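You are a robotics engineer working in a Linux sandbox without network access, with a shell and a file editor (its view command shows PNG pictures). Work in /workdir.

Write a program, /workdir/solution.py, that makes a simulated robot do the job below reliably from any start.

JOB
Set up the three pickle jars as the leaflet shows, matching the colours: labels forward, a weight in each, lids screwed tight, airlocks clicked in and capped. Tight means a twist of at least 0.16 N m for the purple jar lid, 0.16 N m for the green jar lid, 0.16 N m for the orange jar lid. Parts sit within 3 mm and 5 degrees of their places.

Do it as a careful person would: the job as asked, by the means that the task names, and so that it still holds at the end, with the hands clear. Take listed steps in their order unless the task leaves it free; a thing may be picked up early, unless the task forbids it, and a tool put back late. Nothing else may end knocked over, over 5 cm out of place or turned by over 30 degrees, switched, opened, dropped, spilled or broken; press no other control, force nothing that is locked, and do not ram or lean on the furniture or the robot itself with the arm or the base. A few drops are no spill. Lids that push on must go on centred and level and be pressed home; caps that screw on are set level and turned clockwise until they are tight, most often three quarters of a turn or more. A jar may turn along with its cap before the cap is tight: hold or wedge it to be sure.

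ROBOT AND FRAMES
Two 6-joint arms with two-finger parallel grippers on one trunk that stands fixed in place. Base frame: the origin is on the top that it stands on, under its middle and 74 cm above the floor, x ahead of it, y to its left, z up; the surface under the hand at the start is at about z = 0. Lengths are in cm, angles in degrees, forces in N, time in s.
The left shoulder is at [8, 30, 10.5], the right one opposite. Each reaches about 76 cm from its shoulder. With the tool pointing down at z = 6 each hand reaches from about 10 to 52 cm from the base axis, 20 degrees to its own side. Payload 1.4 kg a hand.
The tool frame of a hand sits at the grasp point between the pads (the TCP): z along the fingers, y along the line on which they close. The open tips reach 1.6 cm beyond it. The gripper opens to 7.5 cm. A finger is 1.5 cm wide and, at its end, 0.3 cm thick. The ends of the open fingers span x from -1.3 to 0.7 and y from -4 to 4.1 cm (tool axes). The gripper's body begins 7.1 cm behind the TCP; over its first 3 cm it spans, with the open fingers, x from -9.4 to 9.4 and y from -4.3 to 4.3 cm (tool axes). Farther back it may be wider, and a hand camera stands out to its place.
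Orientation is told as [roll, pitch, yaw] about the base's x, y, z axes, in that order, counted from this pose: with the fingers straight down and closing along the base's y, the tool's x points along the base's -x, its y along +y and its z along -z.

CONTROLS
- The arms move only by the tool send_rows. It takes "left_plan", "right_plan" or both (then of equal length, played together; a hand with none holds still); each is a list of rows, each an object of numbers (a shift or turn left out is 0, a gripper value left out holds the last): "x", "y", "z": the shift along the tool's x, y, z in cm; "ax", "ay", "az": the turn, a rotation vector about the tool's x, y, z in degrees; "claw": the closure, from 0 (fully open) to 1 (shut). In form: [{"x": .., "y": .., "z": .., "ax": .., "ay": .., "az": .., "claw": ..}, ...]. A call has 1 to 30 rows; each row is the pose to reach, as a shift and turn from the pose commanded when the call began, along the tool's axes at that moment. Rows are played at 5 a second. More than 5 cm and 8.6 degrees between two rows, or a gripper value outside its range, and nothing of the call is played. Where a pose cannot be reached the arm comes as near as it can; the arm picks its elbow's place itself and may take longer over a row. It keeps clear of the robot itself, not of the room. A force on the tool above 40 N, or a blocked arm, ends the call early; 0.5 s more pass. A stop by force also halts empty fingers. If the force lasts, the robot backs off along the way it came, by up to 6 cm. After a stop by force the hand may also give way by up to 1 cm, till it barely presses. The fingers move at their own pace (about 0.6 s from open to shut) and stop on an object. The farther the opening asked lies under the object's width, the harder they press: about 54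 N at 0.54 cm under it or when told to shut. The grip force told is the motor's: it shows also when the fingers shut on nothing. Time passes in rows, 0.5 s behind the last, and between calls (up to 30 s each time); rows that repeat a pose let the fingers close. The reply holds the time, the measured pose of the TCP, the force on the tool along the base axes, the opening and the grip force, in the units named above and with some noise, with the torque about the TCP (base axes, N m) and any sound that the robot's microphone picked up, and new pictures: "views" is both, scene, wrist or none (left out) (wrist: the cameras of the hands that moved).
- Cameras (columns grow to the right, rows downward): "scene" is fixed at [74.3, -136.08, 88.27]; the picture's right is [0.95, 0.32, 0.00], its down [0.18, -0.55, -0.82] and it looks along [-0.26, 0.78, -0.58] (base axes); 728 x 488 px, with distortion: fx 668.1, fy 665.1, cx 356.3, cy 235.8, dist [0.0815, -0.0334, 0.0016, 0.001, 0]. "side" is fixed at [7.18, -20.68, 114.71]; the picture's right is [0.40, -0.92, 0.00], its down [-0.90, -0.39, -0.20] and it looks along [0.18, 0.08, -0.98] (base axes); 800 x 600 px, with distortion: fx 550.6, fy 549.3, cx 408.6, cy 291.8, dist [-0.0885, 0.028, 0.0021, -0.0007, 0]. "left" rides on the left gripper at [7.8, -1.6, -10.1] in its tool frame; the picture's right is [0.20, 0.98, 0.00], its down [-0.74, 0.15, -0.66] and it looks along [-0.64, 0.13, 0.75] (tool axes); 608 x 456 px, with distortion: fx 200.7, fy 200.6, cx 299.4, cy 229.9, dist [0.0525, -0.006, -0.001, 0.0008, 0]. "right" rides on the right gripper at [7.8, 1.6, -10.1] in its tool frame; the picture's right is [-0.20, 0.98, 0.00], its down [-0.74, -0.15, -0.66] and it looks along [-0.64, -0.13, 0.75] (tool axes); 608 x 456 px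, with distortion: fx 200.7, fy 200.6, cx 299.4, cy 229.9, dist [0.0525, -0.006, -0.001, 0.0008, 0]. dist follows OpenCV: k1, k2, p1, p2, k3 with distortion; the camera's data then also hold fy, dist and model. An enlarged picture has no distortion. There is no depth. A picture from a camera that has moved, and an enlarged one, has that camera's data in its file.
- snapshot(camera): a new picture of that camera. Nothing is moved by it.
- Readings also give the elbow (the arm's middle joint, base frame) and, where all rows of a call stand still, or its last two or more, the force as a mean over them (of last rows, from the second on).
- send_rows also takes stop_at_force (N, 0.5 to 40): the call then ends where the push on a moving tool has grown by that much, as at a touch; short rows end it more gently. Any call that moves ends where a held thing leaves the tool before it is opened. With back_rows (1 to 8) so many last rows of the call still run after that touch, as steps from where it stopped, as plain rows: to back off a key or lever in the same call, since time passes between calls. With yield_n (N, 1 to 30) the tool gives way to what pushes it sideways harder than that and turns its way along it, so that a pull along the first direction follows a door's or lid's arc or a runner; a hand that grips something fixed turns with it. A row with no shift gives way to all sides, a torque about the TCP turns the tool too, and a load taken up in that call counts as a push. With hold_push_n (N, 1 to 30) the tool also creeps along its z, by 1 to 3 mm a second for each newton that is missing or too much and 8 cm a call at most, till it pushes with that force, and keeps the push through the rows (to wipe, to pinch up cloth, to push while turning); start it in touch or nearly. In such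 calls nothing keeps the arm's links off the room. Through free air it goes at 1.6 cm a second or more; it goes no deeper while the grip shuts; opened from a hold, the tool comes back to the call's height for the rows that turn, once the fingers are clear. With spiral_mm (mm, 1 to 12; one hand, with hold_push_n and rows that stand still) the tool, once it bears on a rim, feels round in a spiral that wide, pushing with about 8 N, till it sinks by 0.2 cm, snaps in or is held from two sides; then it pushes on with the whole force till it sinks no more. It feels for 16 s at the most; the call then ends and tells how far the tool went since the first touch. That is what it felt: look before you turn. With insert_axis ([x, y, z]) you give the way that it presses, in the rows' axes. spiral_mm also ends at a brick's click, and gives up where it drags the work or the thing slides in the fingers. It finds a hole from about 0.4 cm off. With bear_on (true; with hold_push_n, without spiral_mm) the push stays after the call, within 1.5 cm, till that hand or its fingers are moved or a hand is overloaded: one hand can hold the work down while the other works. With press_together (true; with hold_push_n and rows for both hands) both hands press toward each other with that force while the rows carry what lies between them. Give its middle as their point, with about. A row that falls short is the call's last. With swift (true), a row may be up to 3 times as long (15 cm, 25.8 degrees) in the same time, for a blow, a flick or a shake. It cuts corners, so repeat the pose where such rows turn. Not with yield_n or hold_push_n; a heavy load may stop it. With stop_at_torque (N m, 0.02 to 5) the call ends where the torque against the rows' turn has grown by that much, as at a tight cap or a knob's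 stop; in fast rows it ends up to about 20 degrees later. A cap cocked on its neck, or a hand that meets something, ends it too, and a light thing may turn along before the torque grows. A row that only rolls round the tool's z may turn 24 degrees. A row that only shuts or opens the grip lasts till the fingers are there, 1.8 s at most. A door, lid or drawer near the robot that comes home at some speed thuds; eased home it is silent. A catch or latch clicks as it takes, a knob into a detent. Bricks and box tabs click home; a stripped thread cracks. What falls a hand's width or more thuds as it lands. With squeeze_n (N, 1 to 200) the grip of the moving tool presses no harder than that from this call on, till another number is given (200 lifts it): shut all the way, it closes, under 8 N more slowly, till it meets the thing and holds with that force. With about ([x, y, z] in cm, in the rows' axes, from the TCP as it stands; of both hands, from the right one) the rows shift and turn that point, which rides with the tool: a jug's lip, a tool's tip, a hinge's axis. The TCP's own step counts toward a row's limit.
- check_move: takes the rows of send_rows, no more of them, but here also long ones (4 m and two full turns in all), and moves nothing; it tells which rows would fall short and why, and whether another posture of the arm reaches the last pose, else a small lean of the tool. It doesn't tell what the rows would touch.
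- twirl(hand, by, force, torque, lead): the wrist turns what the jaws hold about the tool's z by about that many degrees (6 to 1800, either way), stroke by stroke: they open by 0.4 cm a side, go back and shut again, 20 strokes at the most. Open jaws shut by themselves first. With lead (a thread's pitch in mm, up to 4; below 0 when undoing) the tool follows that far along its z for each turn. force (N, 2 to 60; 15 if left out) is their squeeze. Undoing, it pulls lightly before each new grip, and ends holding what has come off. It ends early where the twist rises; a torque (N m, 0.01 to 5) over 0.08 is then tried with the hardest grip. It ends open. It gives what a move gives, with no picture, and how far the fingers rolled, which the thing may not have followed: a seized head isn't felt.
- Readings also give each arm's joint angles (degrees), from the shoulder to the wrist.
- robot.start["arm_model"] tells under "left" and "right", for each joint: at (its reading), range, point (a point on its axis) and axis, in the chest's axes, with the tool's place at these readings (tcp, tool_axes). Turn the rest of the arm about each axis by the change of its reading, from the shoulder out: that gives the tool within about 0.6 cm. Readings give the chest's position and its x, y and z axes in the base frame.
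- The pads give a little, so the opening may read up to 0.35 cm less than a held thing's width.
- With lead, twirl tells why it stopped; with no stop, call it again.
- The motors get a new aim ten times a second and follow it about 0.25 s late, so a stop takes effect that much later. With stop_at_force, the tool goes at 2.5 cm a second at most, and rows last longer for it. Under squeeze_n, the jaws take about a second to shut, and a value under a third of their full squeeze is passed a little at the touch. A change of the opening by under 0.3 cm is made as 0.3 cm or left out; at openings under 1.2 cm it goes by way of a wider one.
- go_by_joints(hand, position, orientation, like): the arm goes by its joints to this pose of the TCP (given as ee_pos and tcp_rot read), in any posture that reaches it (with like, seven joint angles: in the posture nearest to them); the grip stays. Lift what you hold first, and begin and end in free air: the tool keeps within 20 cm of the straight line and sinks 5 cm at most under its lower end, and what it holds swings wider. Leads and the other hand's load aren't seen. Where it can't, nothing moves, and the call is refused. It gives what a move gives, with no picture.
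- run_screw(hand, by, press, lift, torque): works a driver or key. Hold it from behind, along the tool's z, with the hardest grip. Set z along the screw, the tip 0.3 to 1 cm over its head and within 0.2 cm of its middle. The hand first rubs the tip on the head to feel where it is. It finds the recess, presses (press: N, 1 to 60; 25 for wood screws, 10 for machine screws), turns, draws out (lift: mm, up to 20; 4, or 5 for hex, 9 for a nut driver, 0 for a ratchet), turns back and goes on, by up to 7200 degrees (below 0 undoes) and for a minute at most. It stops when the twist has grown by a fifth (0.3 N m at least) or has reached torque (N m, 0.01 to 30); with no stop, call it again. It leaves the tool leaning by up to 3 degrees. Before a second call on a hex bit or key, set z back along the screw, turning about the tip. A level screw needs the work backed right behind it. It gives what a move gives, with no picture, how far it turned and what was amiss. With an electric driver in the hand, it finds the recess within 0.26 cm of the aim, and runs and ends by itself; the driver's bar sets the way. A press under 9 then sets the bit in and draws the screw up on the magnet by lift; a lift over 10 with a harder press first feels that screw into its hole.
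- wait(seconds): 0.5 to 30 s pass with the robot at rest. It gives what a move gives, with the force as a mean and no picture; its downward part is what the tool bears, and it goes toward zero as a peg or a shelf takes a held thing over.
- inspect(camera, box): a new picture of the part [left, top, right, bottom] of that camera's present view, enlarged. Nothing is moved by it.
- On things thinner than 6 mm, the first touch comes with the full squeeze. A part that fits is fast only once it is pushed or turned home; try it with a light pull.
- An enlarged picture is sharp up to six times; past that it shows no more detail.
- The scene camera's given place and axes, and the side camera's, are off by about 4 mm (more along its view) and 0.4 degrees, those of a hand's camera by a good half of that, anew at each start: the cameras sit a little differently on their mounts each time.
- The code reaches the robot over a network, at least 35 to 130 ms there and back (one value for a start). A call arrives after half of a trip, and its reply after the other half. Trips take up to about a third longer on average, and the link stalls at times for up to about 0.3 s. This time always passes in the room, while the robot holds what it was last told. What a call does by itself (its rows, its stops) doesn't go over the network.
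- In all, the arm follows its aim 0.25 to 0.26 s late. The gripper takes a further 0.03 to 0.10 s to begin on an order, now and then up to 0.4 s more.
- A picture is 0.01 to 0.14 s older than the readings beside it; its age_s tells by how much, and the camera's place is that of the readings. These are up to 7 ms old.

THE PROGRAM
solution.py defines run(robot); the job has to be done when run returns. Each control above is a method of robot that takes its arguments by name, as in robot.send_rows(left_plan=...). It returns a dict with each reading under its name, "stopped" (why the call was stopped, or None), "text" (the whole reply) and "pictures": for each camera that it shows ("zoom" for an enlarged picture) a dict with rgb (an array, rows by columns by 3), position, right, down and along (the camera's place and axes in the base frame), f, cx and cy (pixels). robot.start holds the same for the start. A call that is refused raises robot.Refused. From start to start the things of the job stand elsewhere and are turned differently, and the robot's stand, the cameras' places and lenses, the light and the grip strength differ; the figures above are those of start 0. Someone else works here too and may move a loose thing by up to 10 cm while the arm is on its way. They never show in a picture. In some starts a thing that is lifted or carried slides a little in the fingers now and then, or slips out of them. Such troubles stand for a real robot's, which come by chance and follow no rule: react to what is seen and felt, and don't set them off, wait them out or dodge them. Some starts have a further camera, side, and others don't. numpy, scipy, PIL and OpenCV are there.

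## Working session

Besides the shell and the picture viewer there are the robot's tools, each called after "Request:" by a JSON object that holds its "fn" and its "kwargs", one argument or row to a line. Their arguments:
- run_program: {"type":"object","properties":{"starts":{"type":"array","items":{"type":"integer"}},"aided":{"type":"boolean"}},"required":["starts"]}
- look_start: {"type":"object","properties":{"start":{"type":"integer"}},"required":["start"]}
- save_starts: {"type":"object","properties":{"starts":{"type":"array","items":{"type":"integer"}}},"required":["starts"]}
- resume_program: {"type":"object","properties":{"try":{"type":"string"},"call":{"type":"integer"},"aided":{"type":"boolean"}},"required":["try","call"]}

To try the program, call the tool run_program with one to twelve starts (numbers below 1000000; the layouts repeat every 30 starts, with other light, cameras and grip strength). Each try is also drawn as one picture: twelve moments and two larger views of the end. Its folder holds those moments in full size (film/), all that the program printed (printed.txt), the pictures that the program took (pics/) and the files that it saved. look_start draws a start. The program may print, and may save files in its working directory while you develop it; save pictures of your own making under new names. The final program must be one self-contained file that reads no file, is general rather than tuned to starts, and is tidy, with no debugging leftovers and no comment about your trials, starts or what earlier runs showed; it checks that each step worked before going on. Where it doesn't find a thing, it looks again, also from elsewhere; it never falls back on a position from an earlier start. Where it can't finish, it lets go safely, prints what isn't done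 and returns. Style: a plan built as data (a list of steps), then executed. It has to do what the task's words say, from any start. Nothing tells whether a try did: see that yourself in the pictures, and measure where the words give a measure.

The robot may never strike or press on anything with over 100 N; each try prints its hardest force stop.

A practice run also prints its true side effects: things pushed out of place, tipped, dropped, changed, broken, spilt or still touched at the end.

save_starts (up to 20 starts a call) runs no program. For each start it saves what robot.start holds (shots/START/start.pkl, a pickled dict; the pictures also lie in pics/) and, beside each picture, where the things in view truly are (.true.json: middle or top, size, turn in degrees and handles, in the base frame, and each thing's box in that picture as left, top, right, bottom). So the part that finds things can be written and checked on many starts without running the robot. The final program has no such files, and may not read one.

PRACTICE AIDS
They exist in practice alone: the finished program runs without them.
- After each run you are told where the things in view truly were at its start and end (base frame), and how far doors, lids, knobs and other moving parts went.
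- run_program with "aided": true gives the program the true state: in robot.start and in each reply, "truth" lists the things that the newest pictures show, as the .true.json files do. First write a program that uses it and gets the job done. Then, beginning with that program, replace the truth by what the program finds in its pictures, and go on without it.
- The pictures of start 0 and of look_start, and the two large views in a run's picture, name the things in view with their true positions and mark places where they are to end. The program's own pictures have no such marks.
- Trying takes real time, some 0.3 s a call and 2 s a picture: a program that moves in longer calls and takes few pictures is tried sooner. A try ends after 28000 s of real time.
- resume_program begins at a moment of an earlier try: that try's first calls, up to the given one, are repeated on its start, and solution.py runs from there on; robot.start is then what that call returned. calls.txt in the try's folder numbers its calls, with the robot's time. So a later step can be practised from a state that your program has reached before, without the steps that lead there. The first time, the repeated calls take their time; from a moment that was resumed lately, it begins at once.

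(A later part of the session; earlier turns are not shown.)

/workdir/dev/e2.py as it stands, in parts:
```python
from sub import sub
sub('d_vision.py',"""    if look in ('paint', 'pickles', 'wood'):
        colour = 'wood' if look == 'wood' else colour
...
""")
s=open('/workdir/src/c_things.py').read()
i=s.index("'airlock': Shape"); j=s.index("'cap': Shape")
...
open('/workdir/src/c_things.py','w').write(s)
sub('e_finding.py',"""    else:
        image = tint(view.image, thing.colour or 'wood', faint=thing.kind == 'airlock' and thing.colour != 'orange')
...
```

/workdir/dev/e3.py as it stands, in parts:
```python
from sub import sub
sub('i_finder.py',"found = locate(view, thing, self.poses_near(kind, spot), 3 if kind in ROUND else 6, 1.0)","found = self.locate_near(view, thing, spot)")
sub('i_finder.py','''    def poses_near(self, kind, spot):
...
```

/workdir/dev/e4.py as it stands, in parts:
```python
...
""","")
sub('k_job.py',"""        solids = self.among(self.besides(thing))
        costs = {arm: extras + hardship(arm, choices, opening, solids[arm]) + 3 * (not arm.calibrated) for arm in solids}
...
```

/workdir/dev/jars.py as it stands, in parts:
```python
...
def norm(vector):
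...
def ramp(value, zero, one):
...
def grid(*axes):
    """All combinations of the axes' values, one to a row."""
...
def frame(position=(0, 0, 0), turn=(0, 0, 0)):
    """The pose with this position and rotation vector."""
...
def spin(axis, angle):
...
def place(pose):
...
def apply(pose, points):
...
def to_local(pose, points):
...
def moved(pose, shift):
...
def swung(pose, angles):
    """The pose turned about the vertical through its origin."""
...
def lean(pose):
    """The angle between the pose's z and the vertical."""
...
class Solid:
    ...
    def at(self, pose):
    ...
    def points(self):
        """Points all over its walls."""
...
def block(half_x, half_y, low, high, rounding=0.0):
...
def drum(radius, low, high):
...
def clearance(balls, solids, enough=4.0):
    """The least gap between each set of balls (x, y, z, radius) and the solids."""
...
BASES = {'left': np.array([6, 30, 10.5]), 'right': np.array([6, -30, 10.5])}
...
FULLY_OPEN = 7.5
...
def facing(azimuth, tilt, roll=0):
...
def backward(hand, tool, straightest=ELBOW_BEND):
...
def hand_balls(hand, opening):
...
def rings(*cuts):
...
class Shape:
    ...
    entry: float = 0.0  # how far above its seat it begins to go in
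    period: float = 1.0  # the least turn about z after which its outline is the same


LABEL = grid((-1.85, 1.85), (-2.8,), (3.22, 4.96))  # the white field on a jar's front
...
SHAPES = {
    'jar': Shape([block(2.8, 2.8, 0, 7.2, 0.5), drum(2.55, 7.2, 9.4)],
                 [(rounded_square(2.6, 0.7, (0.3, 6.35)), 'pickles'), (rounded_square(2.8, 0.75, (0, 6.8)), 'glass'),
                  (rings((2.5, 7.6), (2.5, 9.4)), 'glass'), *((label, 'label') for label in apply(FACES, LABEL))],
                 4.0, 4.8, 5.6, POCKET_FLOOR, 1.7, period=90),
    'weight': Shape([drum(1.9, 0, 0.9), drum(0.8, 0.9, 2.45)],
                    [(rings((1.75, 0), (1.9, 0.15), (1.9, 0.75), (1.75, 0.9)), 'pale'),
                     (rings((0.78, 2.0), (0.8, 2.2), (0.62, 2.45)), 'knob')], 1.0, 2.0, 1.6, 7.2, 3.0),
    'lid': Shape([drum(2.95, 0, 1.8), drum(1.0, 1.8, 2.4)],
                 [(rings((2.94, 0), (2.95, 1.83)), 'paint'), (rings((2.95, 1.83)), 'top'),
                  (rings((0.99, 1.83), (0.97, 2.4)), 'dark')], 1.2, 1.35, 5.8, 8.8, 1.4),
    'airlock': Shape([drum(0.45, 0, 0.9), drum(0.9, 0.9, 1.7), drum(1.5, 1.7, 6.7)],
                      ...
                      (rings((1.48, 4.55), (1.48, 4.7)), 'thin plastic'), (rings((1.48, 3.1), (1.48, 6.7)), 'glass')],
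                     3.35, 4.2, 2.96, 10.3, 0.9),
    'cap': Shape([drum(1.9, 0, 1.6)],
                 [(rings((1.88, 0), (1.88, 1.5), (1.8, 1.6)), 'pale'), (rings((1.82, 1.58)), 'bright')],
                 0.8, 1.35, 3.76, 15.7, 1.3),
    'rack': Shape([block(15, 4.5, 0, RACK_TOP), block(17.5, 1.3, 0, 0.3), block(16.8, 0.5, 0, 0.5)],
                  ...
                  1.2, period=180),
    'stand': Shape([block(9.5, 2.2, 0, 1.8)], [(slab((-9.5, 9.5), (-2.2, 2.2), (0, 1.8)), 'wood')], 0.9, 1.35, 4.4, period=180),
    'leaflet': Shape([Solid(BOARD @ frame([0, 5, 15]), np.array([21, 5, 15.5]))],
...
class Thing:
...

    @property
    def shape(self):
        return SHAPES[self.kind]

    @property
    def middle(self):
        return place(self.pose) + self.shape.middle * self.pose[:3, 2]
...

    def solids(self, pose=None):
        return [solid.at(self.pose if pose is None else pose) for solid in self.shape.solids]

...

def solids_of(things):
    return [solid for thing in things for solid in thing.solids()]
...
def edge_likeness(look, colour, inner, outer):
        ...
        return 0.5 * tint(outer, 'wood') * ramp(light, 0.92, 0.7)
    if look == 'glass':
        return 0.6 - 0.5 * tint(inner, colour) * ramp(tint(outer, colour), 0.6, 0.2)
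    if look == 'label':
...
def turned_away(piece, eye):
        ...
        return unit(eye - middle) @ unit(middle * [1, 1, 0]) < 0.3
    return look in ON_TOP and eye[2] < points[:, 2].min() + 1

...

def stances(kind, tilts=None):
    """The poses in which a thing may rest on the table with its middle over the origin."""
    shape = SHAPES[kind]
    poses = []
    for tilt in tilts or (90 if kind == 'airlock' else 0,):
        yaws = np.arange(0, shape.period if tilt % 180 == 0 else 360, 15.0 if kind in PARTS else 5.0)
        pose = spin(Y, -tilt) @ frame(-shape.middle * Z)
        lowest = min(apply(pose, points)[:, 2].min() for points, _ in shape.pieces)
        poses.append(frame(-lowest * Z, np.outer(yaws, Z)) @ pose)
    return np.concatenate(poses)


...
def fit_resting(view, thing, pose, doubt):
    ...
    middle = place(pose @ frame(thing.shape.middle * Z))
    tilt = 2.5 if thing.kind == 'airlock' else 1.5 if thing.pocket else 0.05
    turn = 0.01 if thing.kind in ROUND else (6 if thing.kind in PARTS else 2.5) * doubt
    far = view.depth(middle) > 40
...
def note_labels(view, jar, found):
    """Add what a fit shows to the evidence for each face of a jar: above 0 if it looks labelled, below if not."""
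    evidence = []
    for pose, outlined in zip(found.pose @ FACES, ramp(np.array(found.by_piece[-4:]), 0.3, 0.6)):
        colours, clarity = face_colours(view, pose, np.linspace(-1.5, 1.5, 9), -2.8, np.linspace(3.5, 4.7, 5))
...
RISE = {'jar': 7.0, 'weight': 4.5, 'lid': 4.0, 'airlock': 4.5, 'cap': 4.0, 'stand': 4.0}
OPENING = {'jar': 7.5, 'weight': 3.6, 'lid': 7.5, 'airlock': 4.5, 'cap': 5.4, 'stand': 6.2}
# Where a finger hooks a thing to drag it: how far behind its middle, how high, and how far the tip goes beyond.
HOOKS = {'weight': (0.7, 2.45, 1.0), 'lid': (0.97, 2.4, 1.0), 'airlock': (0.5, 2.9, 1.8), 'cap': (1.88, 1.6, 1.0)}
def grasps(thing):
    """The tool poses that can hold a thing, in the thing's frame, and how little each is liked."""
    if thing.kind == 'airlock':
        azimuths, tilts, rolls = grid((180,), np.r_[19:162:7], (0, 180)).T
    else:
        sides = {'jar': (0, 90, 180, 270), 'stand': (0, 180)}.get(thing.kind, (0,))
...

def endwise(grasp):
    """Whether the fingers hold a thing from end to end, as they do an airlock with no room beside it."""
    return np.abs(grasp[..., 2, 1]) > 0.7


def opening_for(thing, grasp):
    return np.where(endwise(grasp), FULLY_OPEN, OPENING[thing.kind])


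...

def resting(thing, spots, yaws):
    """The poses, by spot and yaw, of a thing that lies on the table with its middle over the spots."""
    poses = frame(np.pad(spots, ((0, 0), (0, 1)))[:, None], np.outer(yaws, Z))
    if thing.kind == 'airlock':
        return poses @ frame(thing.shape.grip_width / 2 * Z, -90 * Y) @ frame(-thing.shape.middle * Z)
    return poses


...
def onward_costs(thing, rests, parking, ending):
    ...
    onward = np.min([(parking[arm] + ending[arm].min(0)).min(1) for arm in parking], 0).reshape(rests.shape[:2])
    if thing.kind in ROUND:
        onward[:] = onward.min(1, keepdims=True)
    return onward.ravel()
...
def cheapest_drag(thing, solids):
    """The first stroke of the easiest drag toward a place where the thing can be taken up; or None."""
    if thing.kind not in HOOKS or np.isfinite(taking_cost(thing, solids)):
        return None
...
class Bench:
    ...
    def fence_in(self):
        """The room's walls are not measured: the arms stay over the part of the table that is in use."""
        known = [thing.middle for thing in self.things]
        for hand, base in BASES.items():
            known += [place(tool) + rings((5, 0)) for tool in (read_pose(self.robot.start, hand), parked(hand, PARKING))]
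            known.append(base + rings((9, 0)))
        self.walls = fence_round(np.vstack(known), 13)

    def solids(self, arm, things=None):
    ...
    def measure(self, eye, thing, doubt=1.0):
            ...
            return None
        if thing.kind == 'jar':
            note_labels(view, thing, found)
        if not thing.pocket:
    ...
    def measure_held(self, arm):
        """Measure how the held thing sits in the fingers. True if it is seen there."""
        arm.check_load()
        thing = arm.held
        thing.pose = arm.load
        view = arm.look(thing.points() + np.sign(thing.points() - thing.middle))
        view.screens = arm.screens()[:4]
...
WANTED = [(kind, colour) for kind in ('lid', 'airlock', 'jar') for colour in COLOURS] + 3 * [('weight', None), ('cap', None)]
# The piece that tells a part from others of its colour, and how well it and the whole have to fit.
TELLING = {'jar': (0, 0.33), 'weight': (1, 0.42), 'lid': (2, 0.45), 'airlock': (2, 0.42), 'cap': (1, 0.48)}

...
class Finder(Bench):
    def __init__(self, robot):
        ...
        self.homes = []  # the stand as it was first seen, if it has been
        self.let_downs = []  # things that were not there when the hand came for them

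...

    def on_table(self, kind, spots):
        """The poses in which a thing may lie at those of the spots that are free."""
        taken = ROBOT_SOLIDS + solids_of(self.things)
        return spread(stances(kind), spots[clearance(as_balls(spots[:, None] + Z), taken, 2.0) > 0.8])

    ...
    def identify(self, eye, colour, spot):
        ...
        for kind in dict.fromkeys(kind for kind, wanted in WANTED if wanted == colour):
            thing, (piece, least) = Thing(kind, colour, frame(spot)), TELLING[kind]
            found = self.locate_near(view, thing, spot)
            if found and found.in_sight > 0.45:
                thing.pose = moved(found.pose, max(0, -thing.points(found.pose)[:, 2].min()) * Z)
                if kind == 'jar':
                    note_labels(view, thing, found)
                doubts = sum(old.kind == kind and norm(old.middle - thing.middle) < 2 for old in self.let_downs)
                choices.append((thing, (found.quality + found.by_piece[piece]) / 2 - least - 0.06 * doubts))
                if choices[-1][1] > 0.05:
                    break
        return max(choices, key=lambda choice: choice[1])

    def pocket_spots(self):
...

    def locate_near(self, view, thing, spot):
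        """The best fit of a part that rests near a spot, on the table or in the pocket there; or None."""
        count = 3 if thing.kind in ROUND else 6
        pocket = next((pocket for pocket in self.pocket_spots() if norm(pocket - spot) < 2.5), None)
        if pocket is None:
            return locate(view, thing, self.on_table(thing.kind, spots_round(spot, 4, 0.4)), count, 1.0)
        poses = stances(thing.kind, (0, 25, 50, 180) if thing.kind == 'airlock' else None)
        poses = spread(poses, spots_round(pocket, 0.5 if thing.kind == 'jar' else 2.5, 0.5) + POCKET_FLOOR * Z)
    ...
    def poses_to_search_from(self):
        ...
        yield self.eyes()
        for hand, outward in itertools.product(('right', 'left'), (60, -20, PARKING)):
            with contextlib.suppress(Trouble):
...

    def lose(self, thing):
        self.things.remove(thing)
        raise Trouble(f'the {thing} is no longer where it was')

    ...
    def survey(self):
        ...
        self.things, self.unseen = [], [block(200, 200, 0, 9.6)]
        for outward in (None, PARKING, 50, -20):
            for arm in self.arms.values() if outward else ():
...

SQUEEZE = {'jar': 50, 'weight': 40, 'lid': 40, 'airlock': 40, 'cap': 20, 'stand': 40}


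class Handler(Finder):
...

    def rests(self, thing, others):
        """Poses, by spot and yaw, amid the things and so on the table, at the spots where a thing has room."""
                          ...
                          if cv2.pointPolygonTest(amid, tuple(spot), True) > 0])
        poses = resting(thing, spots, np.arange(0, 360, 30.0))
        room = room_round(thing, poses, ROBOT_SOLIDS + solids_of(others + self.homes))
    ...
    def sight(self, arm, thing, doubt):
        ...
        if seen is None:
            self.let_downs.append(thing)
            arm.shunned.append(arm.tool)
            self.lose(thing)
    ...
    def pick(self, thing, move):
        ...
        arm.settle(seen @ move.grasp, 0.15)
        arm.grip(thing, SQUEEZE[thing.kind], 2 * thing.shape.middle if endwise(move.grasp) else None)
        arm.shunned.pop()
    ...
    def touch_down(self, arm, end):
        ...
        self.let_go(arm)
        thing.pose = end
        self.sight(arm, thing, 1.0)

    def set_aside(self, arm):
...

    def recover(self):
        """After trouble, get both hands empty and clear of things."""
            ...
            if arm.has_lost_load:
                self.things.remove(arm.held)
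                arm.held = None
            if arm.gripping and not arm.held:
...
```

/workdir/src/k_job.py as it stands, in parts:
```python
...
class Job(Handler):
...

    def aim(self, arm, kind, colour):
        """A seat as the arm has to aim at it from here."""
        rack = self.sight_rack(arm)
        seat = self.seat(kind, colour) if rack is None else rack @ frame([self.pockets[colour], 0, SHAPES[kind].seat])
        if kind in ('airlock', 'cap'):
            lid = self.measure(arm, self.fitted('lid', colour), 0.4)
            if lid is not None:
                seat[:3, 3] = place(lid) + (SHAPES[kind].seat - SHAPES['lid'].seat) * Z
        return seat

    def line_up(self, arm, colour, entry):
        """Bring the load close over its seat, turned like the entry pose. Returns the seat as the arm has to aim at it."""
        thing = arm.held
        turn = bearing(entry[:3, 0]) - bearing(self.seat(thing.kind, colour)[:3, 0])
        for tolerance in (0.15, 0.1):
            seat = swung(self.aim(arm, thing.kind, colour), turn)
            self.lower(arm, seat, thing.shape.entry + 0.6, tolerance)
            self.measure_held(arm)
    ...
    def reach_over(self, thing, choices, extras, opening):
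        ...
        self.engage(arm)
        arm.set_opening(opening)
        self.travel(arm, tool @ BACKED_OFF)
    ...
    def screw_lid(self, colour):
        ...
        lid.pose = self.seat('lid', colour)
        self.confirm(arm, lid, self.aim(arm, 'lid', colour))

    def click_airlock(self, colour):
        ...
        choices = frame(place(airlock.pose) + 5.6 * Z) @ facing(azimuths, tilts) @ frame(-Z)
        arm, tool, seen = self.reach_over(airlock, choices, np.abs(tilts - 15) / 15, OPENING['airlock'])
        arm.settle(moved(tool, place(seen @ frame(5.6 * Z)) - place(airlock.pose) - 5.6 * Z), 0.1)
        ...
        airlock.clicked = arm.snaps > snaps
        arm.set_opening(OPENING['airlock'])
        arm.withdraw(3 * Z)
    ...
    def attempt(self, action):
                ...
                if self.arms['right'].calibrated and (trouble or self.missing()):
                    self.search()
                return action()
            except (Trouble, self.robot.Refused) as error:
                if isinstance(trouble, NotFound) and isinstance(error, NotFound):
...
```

View /tmp/a.png

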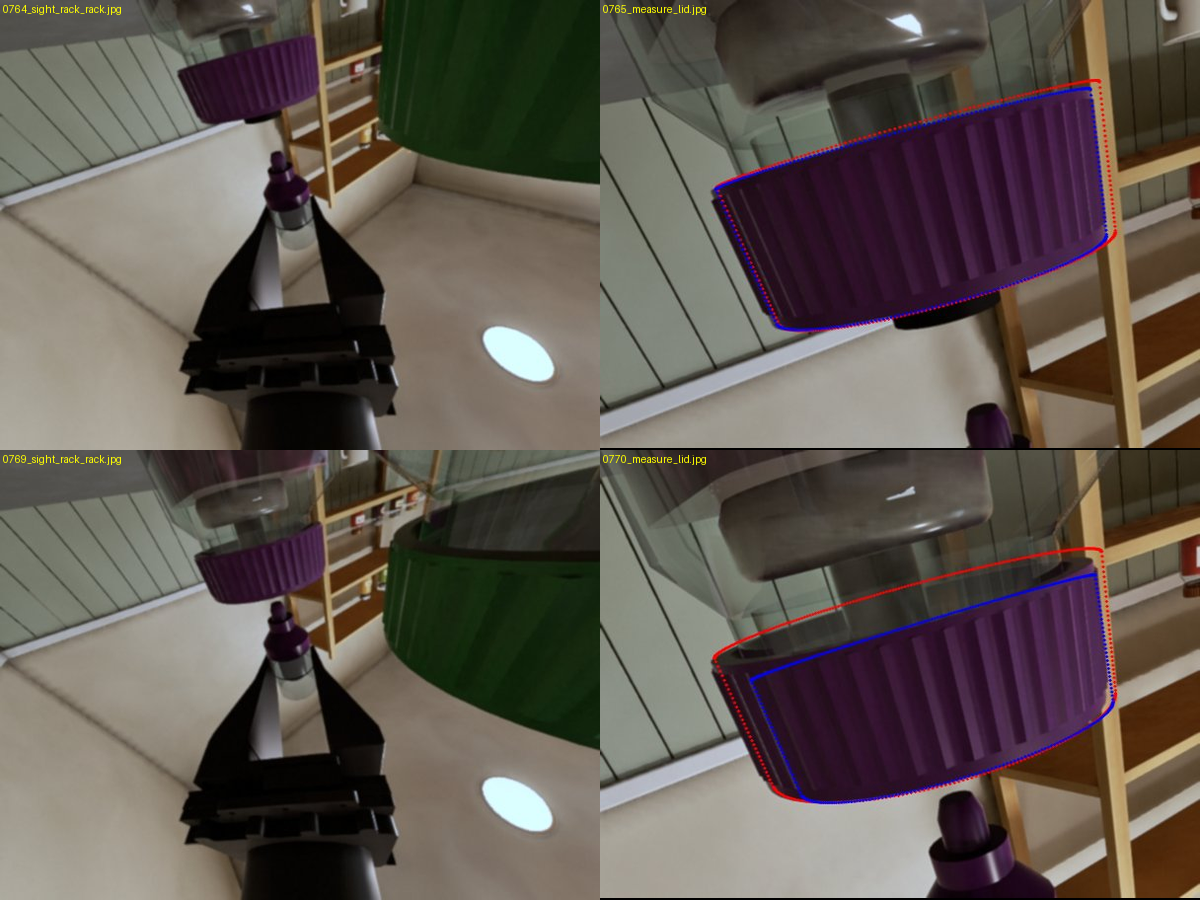

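```bash
cd /workdir/dev && cp -r ../src ../src_029 && cat > e1.py <<'E'
from sub import sub
# --- things
sub('c_things.py', """    period: float = 1.0  # the least turn about z after which its outline is the same
""", """    period: float = 1.0  # the least turn about z after which its outline is the same
    tilts: tuple = (0,)  # the leans at which it can rest on the table, the usual one first
""")
sub('c_things.py', "'jar': Shape([block(2.8, 2.8, 0, 7.2, 0.5), drum(2.55, 7.2, 9.4)],", "'jar': Shape([block(2.8, 2.8, 0, 7.2, 0.5), drum(2.8, 0, 7.2), drum(2.55, 7.2, 9.4)],")
sub('c_things.py', "POCKET_FLOOR, 1.7, period=90),", "POCKET_FLOOR, 1.7, period=90, tilts=(0, 90)),")
sub('c_things.py', "'knob')], 1.0, 2.0, 1.6, 7.2, 3.0),", "'knob')],\n                    1.0, 2.0, 1.6, 7.2, 3.0, tilts=(0, 127)),")
sub('c_things.py', "(rings((0.99, 1.83), (0.97, 2.4)), 'dark')], 1.2, 1.35, 5.8, 8.8, 1.4),", "(rings((0.99, 1.83), (0.97, 2.4)), 'dark'), (rings((2.62, 0)), 'cavity')],\n                 1.2, 1.35, 5.8, 8.8, 1.4, tilts=(0, 90, 180)),")
sub('c_things.py', "3.35, 4.2, 2.96, 10.3, 0.9),", "3.35, 4.2, 2.96, 10.3, 0.9, tilts=(90,)),")
sub('c_things.py', """(rings((1.82, 1.58)), 'bright')],
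                 0.8, 1.35, 3.76, 15.7, 1.3),""", """(rings((1.82, 1.58)), 'bright'),
                  (rings((1.6, 0)), 'cavity')], 0.8, 1.35, 3.76, 15.7, 1.3, tilts=(0, 90, 180)),""")
sub('c_things.py', """    'stand': Shape([block(9.5, 2.2, 0, 1.8)], [(slab((-9.5, 9.5), (-2.2, 2.2), (0, 1.8)), 'wood')], 0.9, 1.35, 4.4, period=180),""",
"""    'stand': Shape([block(9.5, 2.2, 0, 1.8), *(drum(2.2, 0, 1.8).at(frame(x * X)) for x in range(-6, 7, 3))],
                   [(slab((-9.5, 9.5), (-2.2, 2.2), (0, 1.8)), 'wood')], 0.9, 1.35, 4.4, period=180),""")
sub('c_things.py', """    def solids(self, pose=None):
        return [solid.at(""", """    @property
    def upset(self):
        return self.kind != 'airlock' and lean(self.pose) > 60

    def solids(self, pose=None):
        return [solid.at(""")
sub('c_things.py', """def solids_of(things):""", """def stance(kind, tilt):
    \"\"\"The pose of a thing that leans so on the table, with its middle over the origin.\"\"\"
    shape = SHAPES[kind]
    pose = spin(Y, -tilt) @ frame(-shape.middle * Z)
    return moved(pose, -min(apply(pose, points)[:, 2].min() for points, _ in shape.pieces) * Z)


def solids_of(things):""")
# --- vision
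sub('d_vision.py', """    if look == 'glass':
        return 0.6""", """    if look == 'cavity':
        return ramp(light, 0.95, 0.8) * (tint(outer, colour) if colour else ramp(saturation(outer), 0.35, 0.2))
    if look == 'glass':
        return 0.6""")
sub('d_vision.py', "    return look in ON_TOP and eye[2] < points[:, 2].min() + 1", "    return look in ON_TOP and eye[2] < points[:, 2].min() + 1 or look == 'cavity' and eye[2] > -2")
# --- finding
sub('e_finding.py', '''def stances(kind, tilts=None):
    """The poses in which a thing may rest on the table with its middle over the origin."""
    shape = SHAPES[kind]
    poses = []
    for tilt in tilts or (90 if kind == 'airlock' else 0,):
        yaws = np.arange(0, shape.period if tilt % 180 == 0 else 360, 15.0 if kind in PARTS else 5.0)
        pose = spin(Y, -tilt) @ frame(-shape.middle * Z)
        lowest = min(apply(pose, points)[:, 2].min() for points, _ in shape.pieces)
        poses.append(frame(-lowest * Z, np.outer(yaws, Z)) @ pose)
    return np.concatenate(poses)
''', '''def stances(kind, tilts=None):
    """The poses in which a thing leans so (by default: as usual) with its middle over the origin."""
    shape, step = SHAPES[kind], 15.0 if kind in PARTS else 5.0
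    return np.concatenate([spin(Z, np.arange(0, 360 if tilt % 180 else shape.period, step)) @ stance(kind, tilt)
                           for tilt in tilts or shape.tilts[:1]])
''')
sub('e_finding.py', """    tilt = 2.5 if thing.kind == 'airlock' else 1.5 if thing.pocket else 0.05
    turn = 0.01 if thing.kind in ROUND else""", """    tilt = 2.5 if thing.kind == 'airlock' or lean(pose) > 30 else 1.5 if thing.pocket else 0.05
    turn = 0.01 if thing.kind in ROUND and abs(pose[2, 2]) > 0.9 else""")
sub('e_finding.py', """    evidence = []
    for pose, outlined""", """    if lean(found.pose) > 30:
        return
    evidence = []
    for pose, outlined""")
# --- planning
sub('g_planning.py', '''    if thing.kind == 'airlock':
        azimuths, tilts, rolls = grid((180,), np.r_[19:162:7], (0, 180)).T
    else:''', '''    if thing.upset:
        tilts, rolls = grid(np.r_[23:162:4], (0, 180)).T
        pads = frame(np.outer(np.where(tilts < 90, *UPSET_GRIP_Z[thing.kind]), Z)) @ facing(180, tilts, rolls)
        return pads @ frame(-Z), np.zeros(len(pads))
    if thing.kind == 'airlock':
        azimuths, tilts, rolls = grid((180,), np.r_[19:162:7], (0, 180)).T
    else:''')
sub('g_planning.py', """OPENING = {'jar': 7.5, 'weight': 3.6, 'lid': 7.5, 'airlock': 4.5, 'cap': 5.4, 'stand': 6.2}
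""", """PLAY = {'jar': 1.9, 'weight': 2.0, 'lid': 1.7, 'airlock': 1.55, 'cap': 1.65, 'stand': 1.8}  # between open fingers
# The z at which the fingers take a part that has fallen over: from the side of its top, and of its foot.
UPSET_GRIP_Z = {'jar': (4.2, 4.2), 'weight': (0.45, 0.45), 'lid': (1.1, 0.6), 'cap': (1.1, 0.3)}
""")
sub('g_planning.py', '''def endwise(grasp):
    """Whether the fingers hold a thing from end to end, as they do an airlock with no room beside it."""
    return np.abs(grasp[..., 2, 1]) > 0.7


def opening_for(thing, grasp):
    return np.where(endwise(grasp), FULLY_OPEN, OPENING[thing.kind])
''', '''def width_for(thing, grasp):
    """A thing's width between the pads. These may also hold an airlock from end to end, and a weight by its disc."""
    endwise, by_disc = np.abs(grasp[..., 2, 1]) > 0.7, (thing.kind == 'weight') & (place(grasp @ frame(Z))[..., 2] < 1)
    return np.select([endwise, by_disc], [2 * thing.shape.middle, 3.8], thing.shape.grip_width)


def opening_for(thing, grasp):
    return np.minimum(width_for(thing, grasp) + PLAY[thing.kind], FULLY_OPEN)
''')
sub('g_planning.py', '''def resting(thing, spots, yaws):
    """The poses, by spot and yaw, of a thing that lies on the table with its middle over the spots."""
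    poses = frame(np.pad(spots, ((0, 0), (0, 1)))[:, None], np.outer(yaws, Z))
    if thing.kind == 'airlock':
        return poses @ frame(thing.shape.grip_width / 2 * Z, -90 * Y) @ frame(-thing.shape.middle * Z)
    return poses
''', '''def resting(thing, spots, yaws, tilt=None):
    """The poses, by spot and yaw, of a thing that leans so (by default: about as now) with its middle over the spots."""
    if tilt is None:
        tilt = min(thing.shape.tilts, key=lambda tilt: abs(tilt - lean(thing.pose)))
    return frame(np.pad(spots, ((0, 0), (0, 1)))[:, None], np.outer(yaws, Z)) @ stance(thing.kind, tilt)
''')
sub('g_planning.py', "    if thing.kind in ROUND:\n        onward[:]", "    if thing.kind in ROUND and abs(thing.pose[2, 2]) > 0.9:\n        onward[:]")
sub('g_planning.py', "    if thing.kind not in HOOKS or np.isfinite", "    if thing.kind not in HOOKS or thing.upset or np.isfinite")
# --- bench
sub('h_bench.py', '''        """The room's walls are not measured: the arms stay over the part of the table that is in use."""
        known = [thing.middle for thing in self.things]
        for hand, base in BASES.items():
            known += [place(tool) + rings((5, 0)) for tool in (read_pose(self.robot.start, hand), parked(hand, PARKING))]
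            known.append(base + rings((9, 0)))
        self.walls = fence_round(np.vstack(known), 13)
''', '''        """The room's walls are not measured: the arms stay over the part of the table in use, and before the leaflet's back."""
        middles = np.array([thing.middle for thing in self.things])
        rack, (leaflet,) = self.calibration.rack(), self.find('leaflet')
        rack = rack @ spin(Z, 180 * (to_local(rack, leaflet.middle)[1] < 0))
        known, depth = [middles], to_local(rack, middles)[:, 1].max() + 11
        for hand, base in BASES.items():
            tools = np.array([read_pose(self.robot.start, hand), parked(hand, PARKING)])
            known += [base + rings((9, 0)), *(place(tool) + rings((5, 0)) for tool in tools)]
            balls = np.vstack([*arm_balls(hand, backward(hand, tools)), *carried(tools, hand_balls(hand, FULLY_OPEN))])
            depth = max(depth, (to_local(rack, balls[:, :3])[:, 1] + balls[:, 3]).max() + 0.5)
        self.walls = [*fence_round(np.vstack(known), 13), block(200, 20, 0, 100).at(rack @ frame((depth + 20) * Y))]
''')
sub('h_bench.py', '''        """Measure how the held thing sits in the fingers. True if it is seen there."""
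        arm.check_load()
        thing = arm.held
        thing.pose = arm.load
''', '''        """Measure how the held part sits in the fingers. True if it is seen there."""
        arm.check_load()
        thing = arm.held
        thing.pose = arm.load
        if thing.kind not in PARTS:
            return False
''')
# --- finder
sub('i_finder.py', '''# The piece that tells a part from others of its colour, and how well it and the whole have to fit.
TELLING = {'jar': (0, 0.33), 'weight': (1, 0.42), 'lid': (2, 0.45), 'airlock': (2, 0.42), 'cap': (1, 0.48)}''',
'''# The pieces that tell a part from others of its colour, and how well one of them and the whole have to fit.
TELLING = {'jar': ([0], 0.33), 'weight': ([1], 0.42), 'lid': ([2, 3], 0.45), 'airlock': ([2], 0.42), 'cap': ([1, 2], 0.48)}''')
sub('i_finder.py', "        self.let_downs = []  # things that were not there when the hand came for them", "        self.lost = []  # things as they were last thought to be, before they were dropped or found to be gone")
sub('i_finder.py', '''    def on_table(self, kind, spots):''', '''    def on_table(self, kind, spots, tilts=None):''')
sub('i_finder.py', "return spread(stances(kind), spots[clearance(", "return spread(stances(kind, tilts), spots[clearance(")
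sub('i_finder.py', '''            thing, (piece, least) = Thing(kind, colour, frame(spot)), TELLING[kind]
            found = self.locate_near(view, thing, spot)
            if found and found.in_sight > 0.45:
                thing.pose = moved(found.pose, max(0, -thing.points(found.pose)[:, 2].min()) * Z)
                if kind == 'jar':
                    note_labels(view, thing, found)
                doubts = sum(old.kind == kind and norm(old.middle - thing.middle) < 2 for old in self.let_downs)
                choices.append((thing, (found.quality + found.by_piece[piece]) / 2 - least - 0.06 * doubts))
                if choices[-1][1] > 0.05:
                    break
        return max(choices, key=lambda choice: choice[1])
''', '''            may_be_upset = any(old.kind == kind for old in self.lost)
            for tilt in SHAPES[kind].tilts[:None if may_be_upset else 1]:
                thing = Thing(kind, colour, frame(spot))
                found = self.locate_near(view, thing, spot, tilt)
                if found and found.in_sight > 0.45:
                    thing.pose = moved(found.pose, max(0, -thing.points(found.pose)[:, 2].min()) * Z)
                    if kind == 'jar':
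                        note_labels(view, thing, found)
                    choices.append((thing, self.merit(thing, found)))
            if max(merit for _, merit in choices) > 0.05:
                break
        return max(choices, key=lambda choice: choice[1])

    def merit(self, thing, found):
        """How convincing a fit of a part is: above 0 if it will do."""
        pieces, least = TELLING[thing.kind]
        merit = (found.quality + np.take(found.by_piece, pieces).max()) / 2 - least - 0.04 * thing.upset
        let_downs = sum(old.kind == thing.kind and norm(old.middle - thing.middle) < 2 and old.upset == thing.upset for old in self.lost)
        return min(merit, merit * ramp(found.in_sight, 0.4, 0.75)) - 0.06 * let_downs
''')
sub('i_finder.py', "    def locate_near(self, view, thing, spot):", "    def locate_near(self, view, thing, spot, tilt):")
sub('i_finder.py', "        count = 3 if thing.kind in ROUND else 6", "        count = 3 if thing.kind in ROUND and tilt % 180 == 0 else 6")
sub('i_finder.py', "self.on_table(thing.kind, spots_round(spot, 4, 0.4)), count, 1.0)", "self.on_table(thing.kind, spots_round(spot, 4, 0.4), [tilt]), count, 1.0)")
sub('i_finder.py', "(0, 25, 50, 180) if thing.kind == 'airlock' else None)", "(0, 25, 50, 180) if thing.kind == 'airlock' else [tilt])")
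sub('i_finder.py', "(60, -20, PARKING)", "(-15, -45, PARKING)")
sub('i_finder.py', "(None, PARKING, 50, -20)", "(None, PARKING, -15, -45)")
sub('i_finder.py', '''    def lose(self, thing):
        self.things.remove(thing)
''', '''    def forget(self, thing):
        self.things.remove(thing)
        self.lost.append(thing)

    def lose(self, thing):
        self.forget(thing)
''')
# --- handling
sub('j_handling.py', """'cap': 20, 'stand': 40}
""", """'cap': 20, 'stand': 40}
TIPPING = {'jar': 0, 'weight': 48, 'lid': 15, 'cap': 15}  # a lean from which a part safely drops onto its foot
""")
sub('j_handling.py', "    def rests(self, thing, others):", "    def rests(self, thing, others, tilt=None):")
sub('j_handling.py', "np.arange(0, 360, 30.0))", "np.arange(0, 360, 30.0), tilt)")
sub('j_handling.py', "            if thing.kind == 'jar':\n                self.read_label", "            if thing.kind == 'jar' and not thing.upset:\n                self.read_label")
sub('j_handling.py', "            self.let_downs.append(thing)\n", "")
sub('j_handling.py', "2 * thing.shape.middle if endwise(move.grasp) else None)", "width_for(thing, move.grasp))")
sub('j_handling.py', """        thing.pose = end
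        self.sight(arm, thing, 1.0)
""", """        tips = thing.kind in ROUND and 12 < lean(end) < 60
        thing.pose = frame(place(end) * [1, 1, 0]) if tips else end
        self.sight(arm, thing, 1.0)
""")
sub('j_handling.py', '''    def recover(self):''', '''    def set_upright(self):
        """Turn the parts that have fallen over back onto their feet; those on their heads by way of their sides."""
        for thing in self.things * 2:
            if thing.upset:
                tilt = 90 if lean(thing.pose) > 150 else TIPPING[thing.kind]
                rests = self.rests(thing, self.besides(thing), tilt).reshape(-1, 4, 4)
                self.shift(thing, rests, 0.03 * norm(place(rests) - thing.middle))

    def recover(self):''')
sub('j_handling.py', "                self.things.remove(arm.held)\n", "                self.forget(arm.held)\n")
# --- job
sub('k_job.py', '''    def aim(self, arm, kind, colour):
        """A seat as the arm has to aim at it from here."""
        rack = self.sight_rack(arm)
        seat = self.seat(kind, colour) if rack is None else rack @ frame([self.pockets[colour], 0, SHAPES[kind].seat])
        if kind in ('airlock', 'cap'):
            lid = self.measure(arm, self.fitted('lid', colour), 0.4)
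            if lid is not None:
                seat[:3, 3] = place(lid) + (SHAPES[kind].seat - SHAPES['lid'].seat) * Z
        return seat
''', '''    def aim(self, arm, kind, colour):
        """A seat as the arm has to aim at it from here, and how surely: 2 by the lid under it, 1 by the rack, else 0."""
        rack = self.sight_rack(arm)
        seat = self.seat(kind, colour) if rack is None else rack @ frame([self.pockets[colour], 0, SHAPES[kind].seat])
        if kind in ('airlock', 'cap'):
            lid = self.measure(arm, self.fitted('lid', colour), 0.4)
            if lid is not None and lean(lid) < 3:
                off = place(lid) + (SHAPES[kind].seat - SHAPES['lid'].seat) * Z - place(seat)
                if norm(off) < 0.8:
                    return moved(seat, off), 2
        return seat, int(rack is not None)
''')
sub('k_job.py', '''        for tolerance in (0.15, 0.1):
            seat = swung(self.aim(arm, thing.kind, colour), turn)
''', '''        aims = []
        for tolerance in (0.15, 0.1):
            aims.insert(0, self.aim(arm, thing.kind, colour))
            seat = swung(max(aims, key=lambda aim: aim[1])[0], turn)
''')
sub('k_job.py', "self.confirm(arm, lid, self.aim(arm, 'lid', colour))", "self.confirm(arm, lid, self.aim(arm, 'lid', colour)[0])")
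sub('k_job.py', """        arm, tool, seen = self.reach_over(airlock, choices, np.abs(tilts - 15) / 15, OPENING['airlock'])""", """        opening = airlock.shape.grip_width + PLAY['airlock']
        arm, tool, seen = self.reach_over(airlock, choices, np.abs(tilts - 15) / 15, opening)""")
sub('k_job.py', "arm.set_opening(OPENING['airlock'])", "arm.set_opening(opening)")
sub('k_job.py', "                    self.search()\n", "                    self.search()\n                    self.set_upright()\n")
E
python e1.py && ./build.sh && grep -n "let_downs\|OPENING\|endwise" jars.py *.py | grep -v "^e1\|^jars.py" | head; grep -n "let_downs\|OPENING\|endwise" jars.py; cat > /tmp/w.py <<'E'
import sys; sys.path.insert(0,'/workdir/dev')
from mockjob import *
import io
for i in range(30):
    R,B=setup(i,io.StringIO()); rack=B.calibration.rack()
    print(i,'%.1f'%(to_local(rack,place(B.walls[-1].pose))[1]-20),end=' | ')
E
OMP_NUM_THREADS=1 python /tmp/w.py
```

```text
exp.py:13:    arm.set_opening(OPENING[thing.kind])
1084:    endwise, by_disc = np.abs(grasp[..., 2, 1]) > 0.7, (thing.kind == 'weight') & (place(grasp @ frame(Z))[..., 2] < 1)
1085:    return np.select([endwise, by_disc], [2 * thing.shape.middle, 3.8], thing.shape.grip_width)
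1654:        let_downs = sum(old.kind == thing.kind and norm(old.middle - thing.middle) < 2 and old.upset == thing.upset for old in self.lost)
1655:        return min(merit, merit * ramp(found.in_sight, 0.4, 0.75)) - 0.06 * let_downs
0 48.9 | 1 46.0 | 2 48.7 | 3 48.8 | 4 49.1 | 5 43.7 | 6 44.5 | 7 46.2 | 8 41.7 | 9 48.8 | 10 43.1 | 11 45.8 | 12 49.2 | 13 45.6 | 14 45.0 | 15 44.1 | 16 48.9 | 17 41.2 | 18 48.4 | 19 45.3 | 20 43.3 | 21 48.2 | 22 46.2 | 23 47.4 | 24 47.1 | 25 43.9 | 26 42.7 | 27 46.6 | 28 45.4 | 29 48.8 | 
```

```bash
cd /workdir && wc -l src/*.py && cat dev/build.sh && cat solution.py
```

```text
   176 src/a_geometry.py
   110 src/b_robot.py
   122 src/c_things.py
   296 src/d_vision.py
   162 src/e_finding.py
   183 src/f_arm.py
   314 src/g_planning.py
   198 src/h_bench.py
   284 src/i_finder.py
   212 src/j_handling.py
   274 src/k_job.py
  2331 total
#!/bin/bash
cd /workdir/src; cat [a-z]_*.py > /workdir/dev/jars.py
import sys; sys.path.insert(0,'/workdir/dev')
import full
def run(robot): full.run(robot)
```

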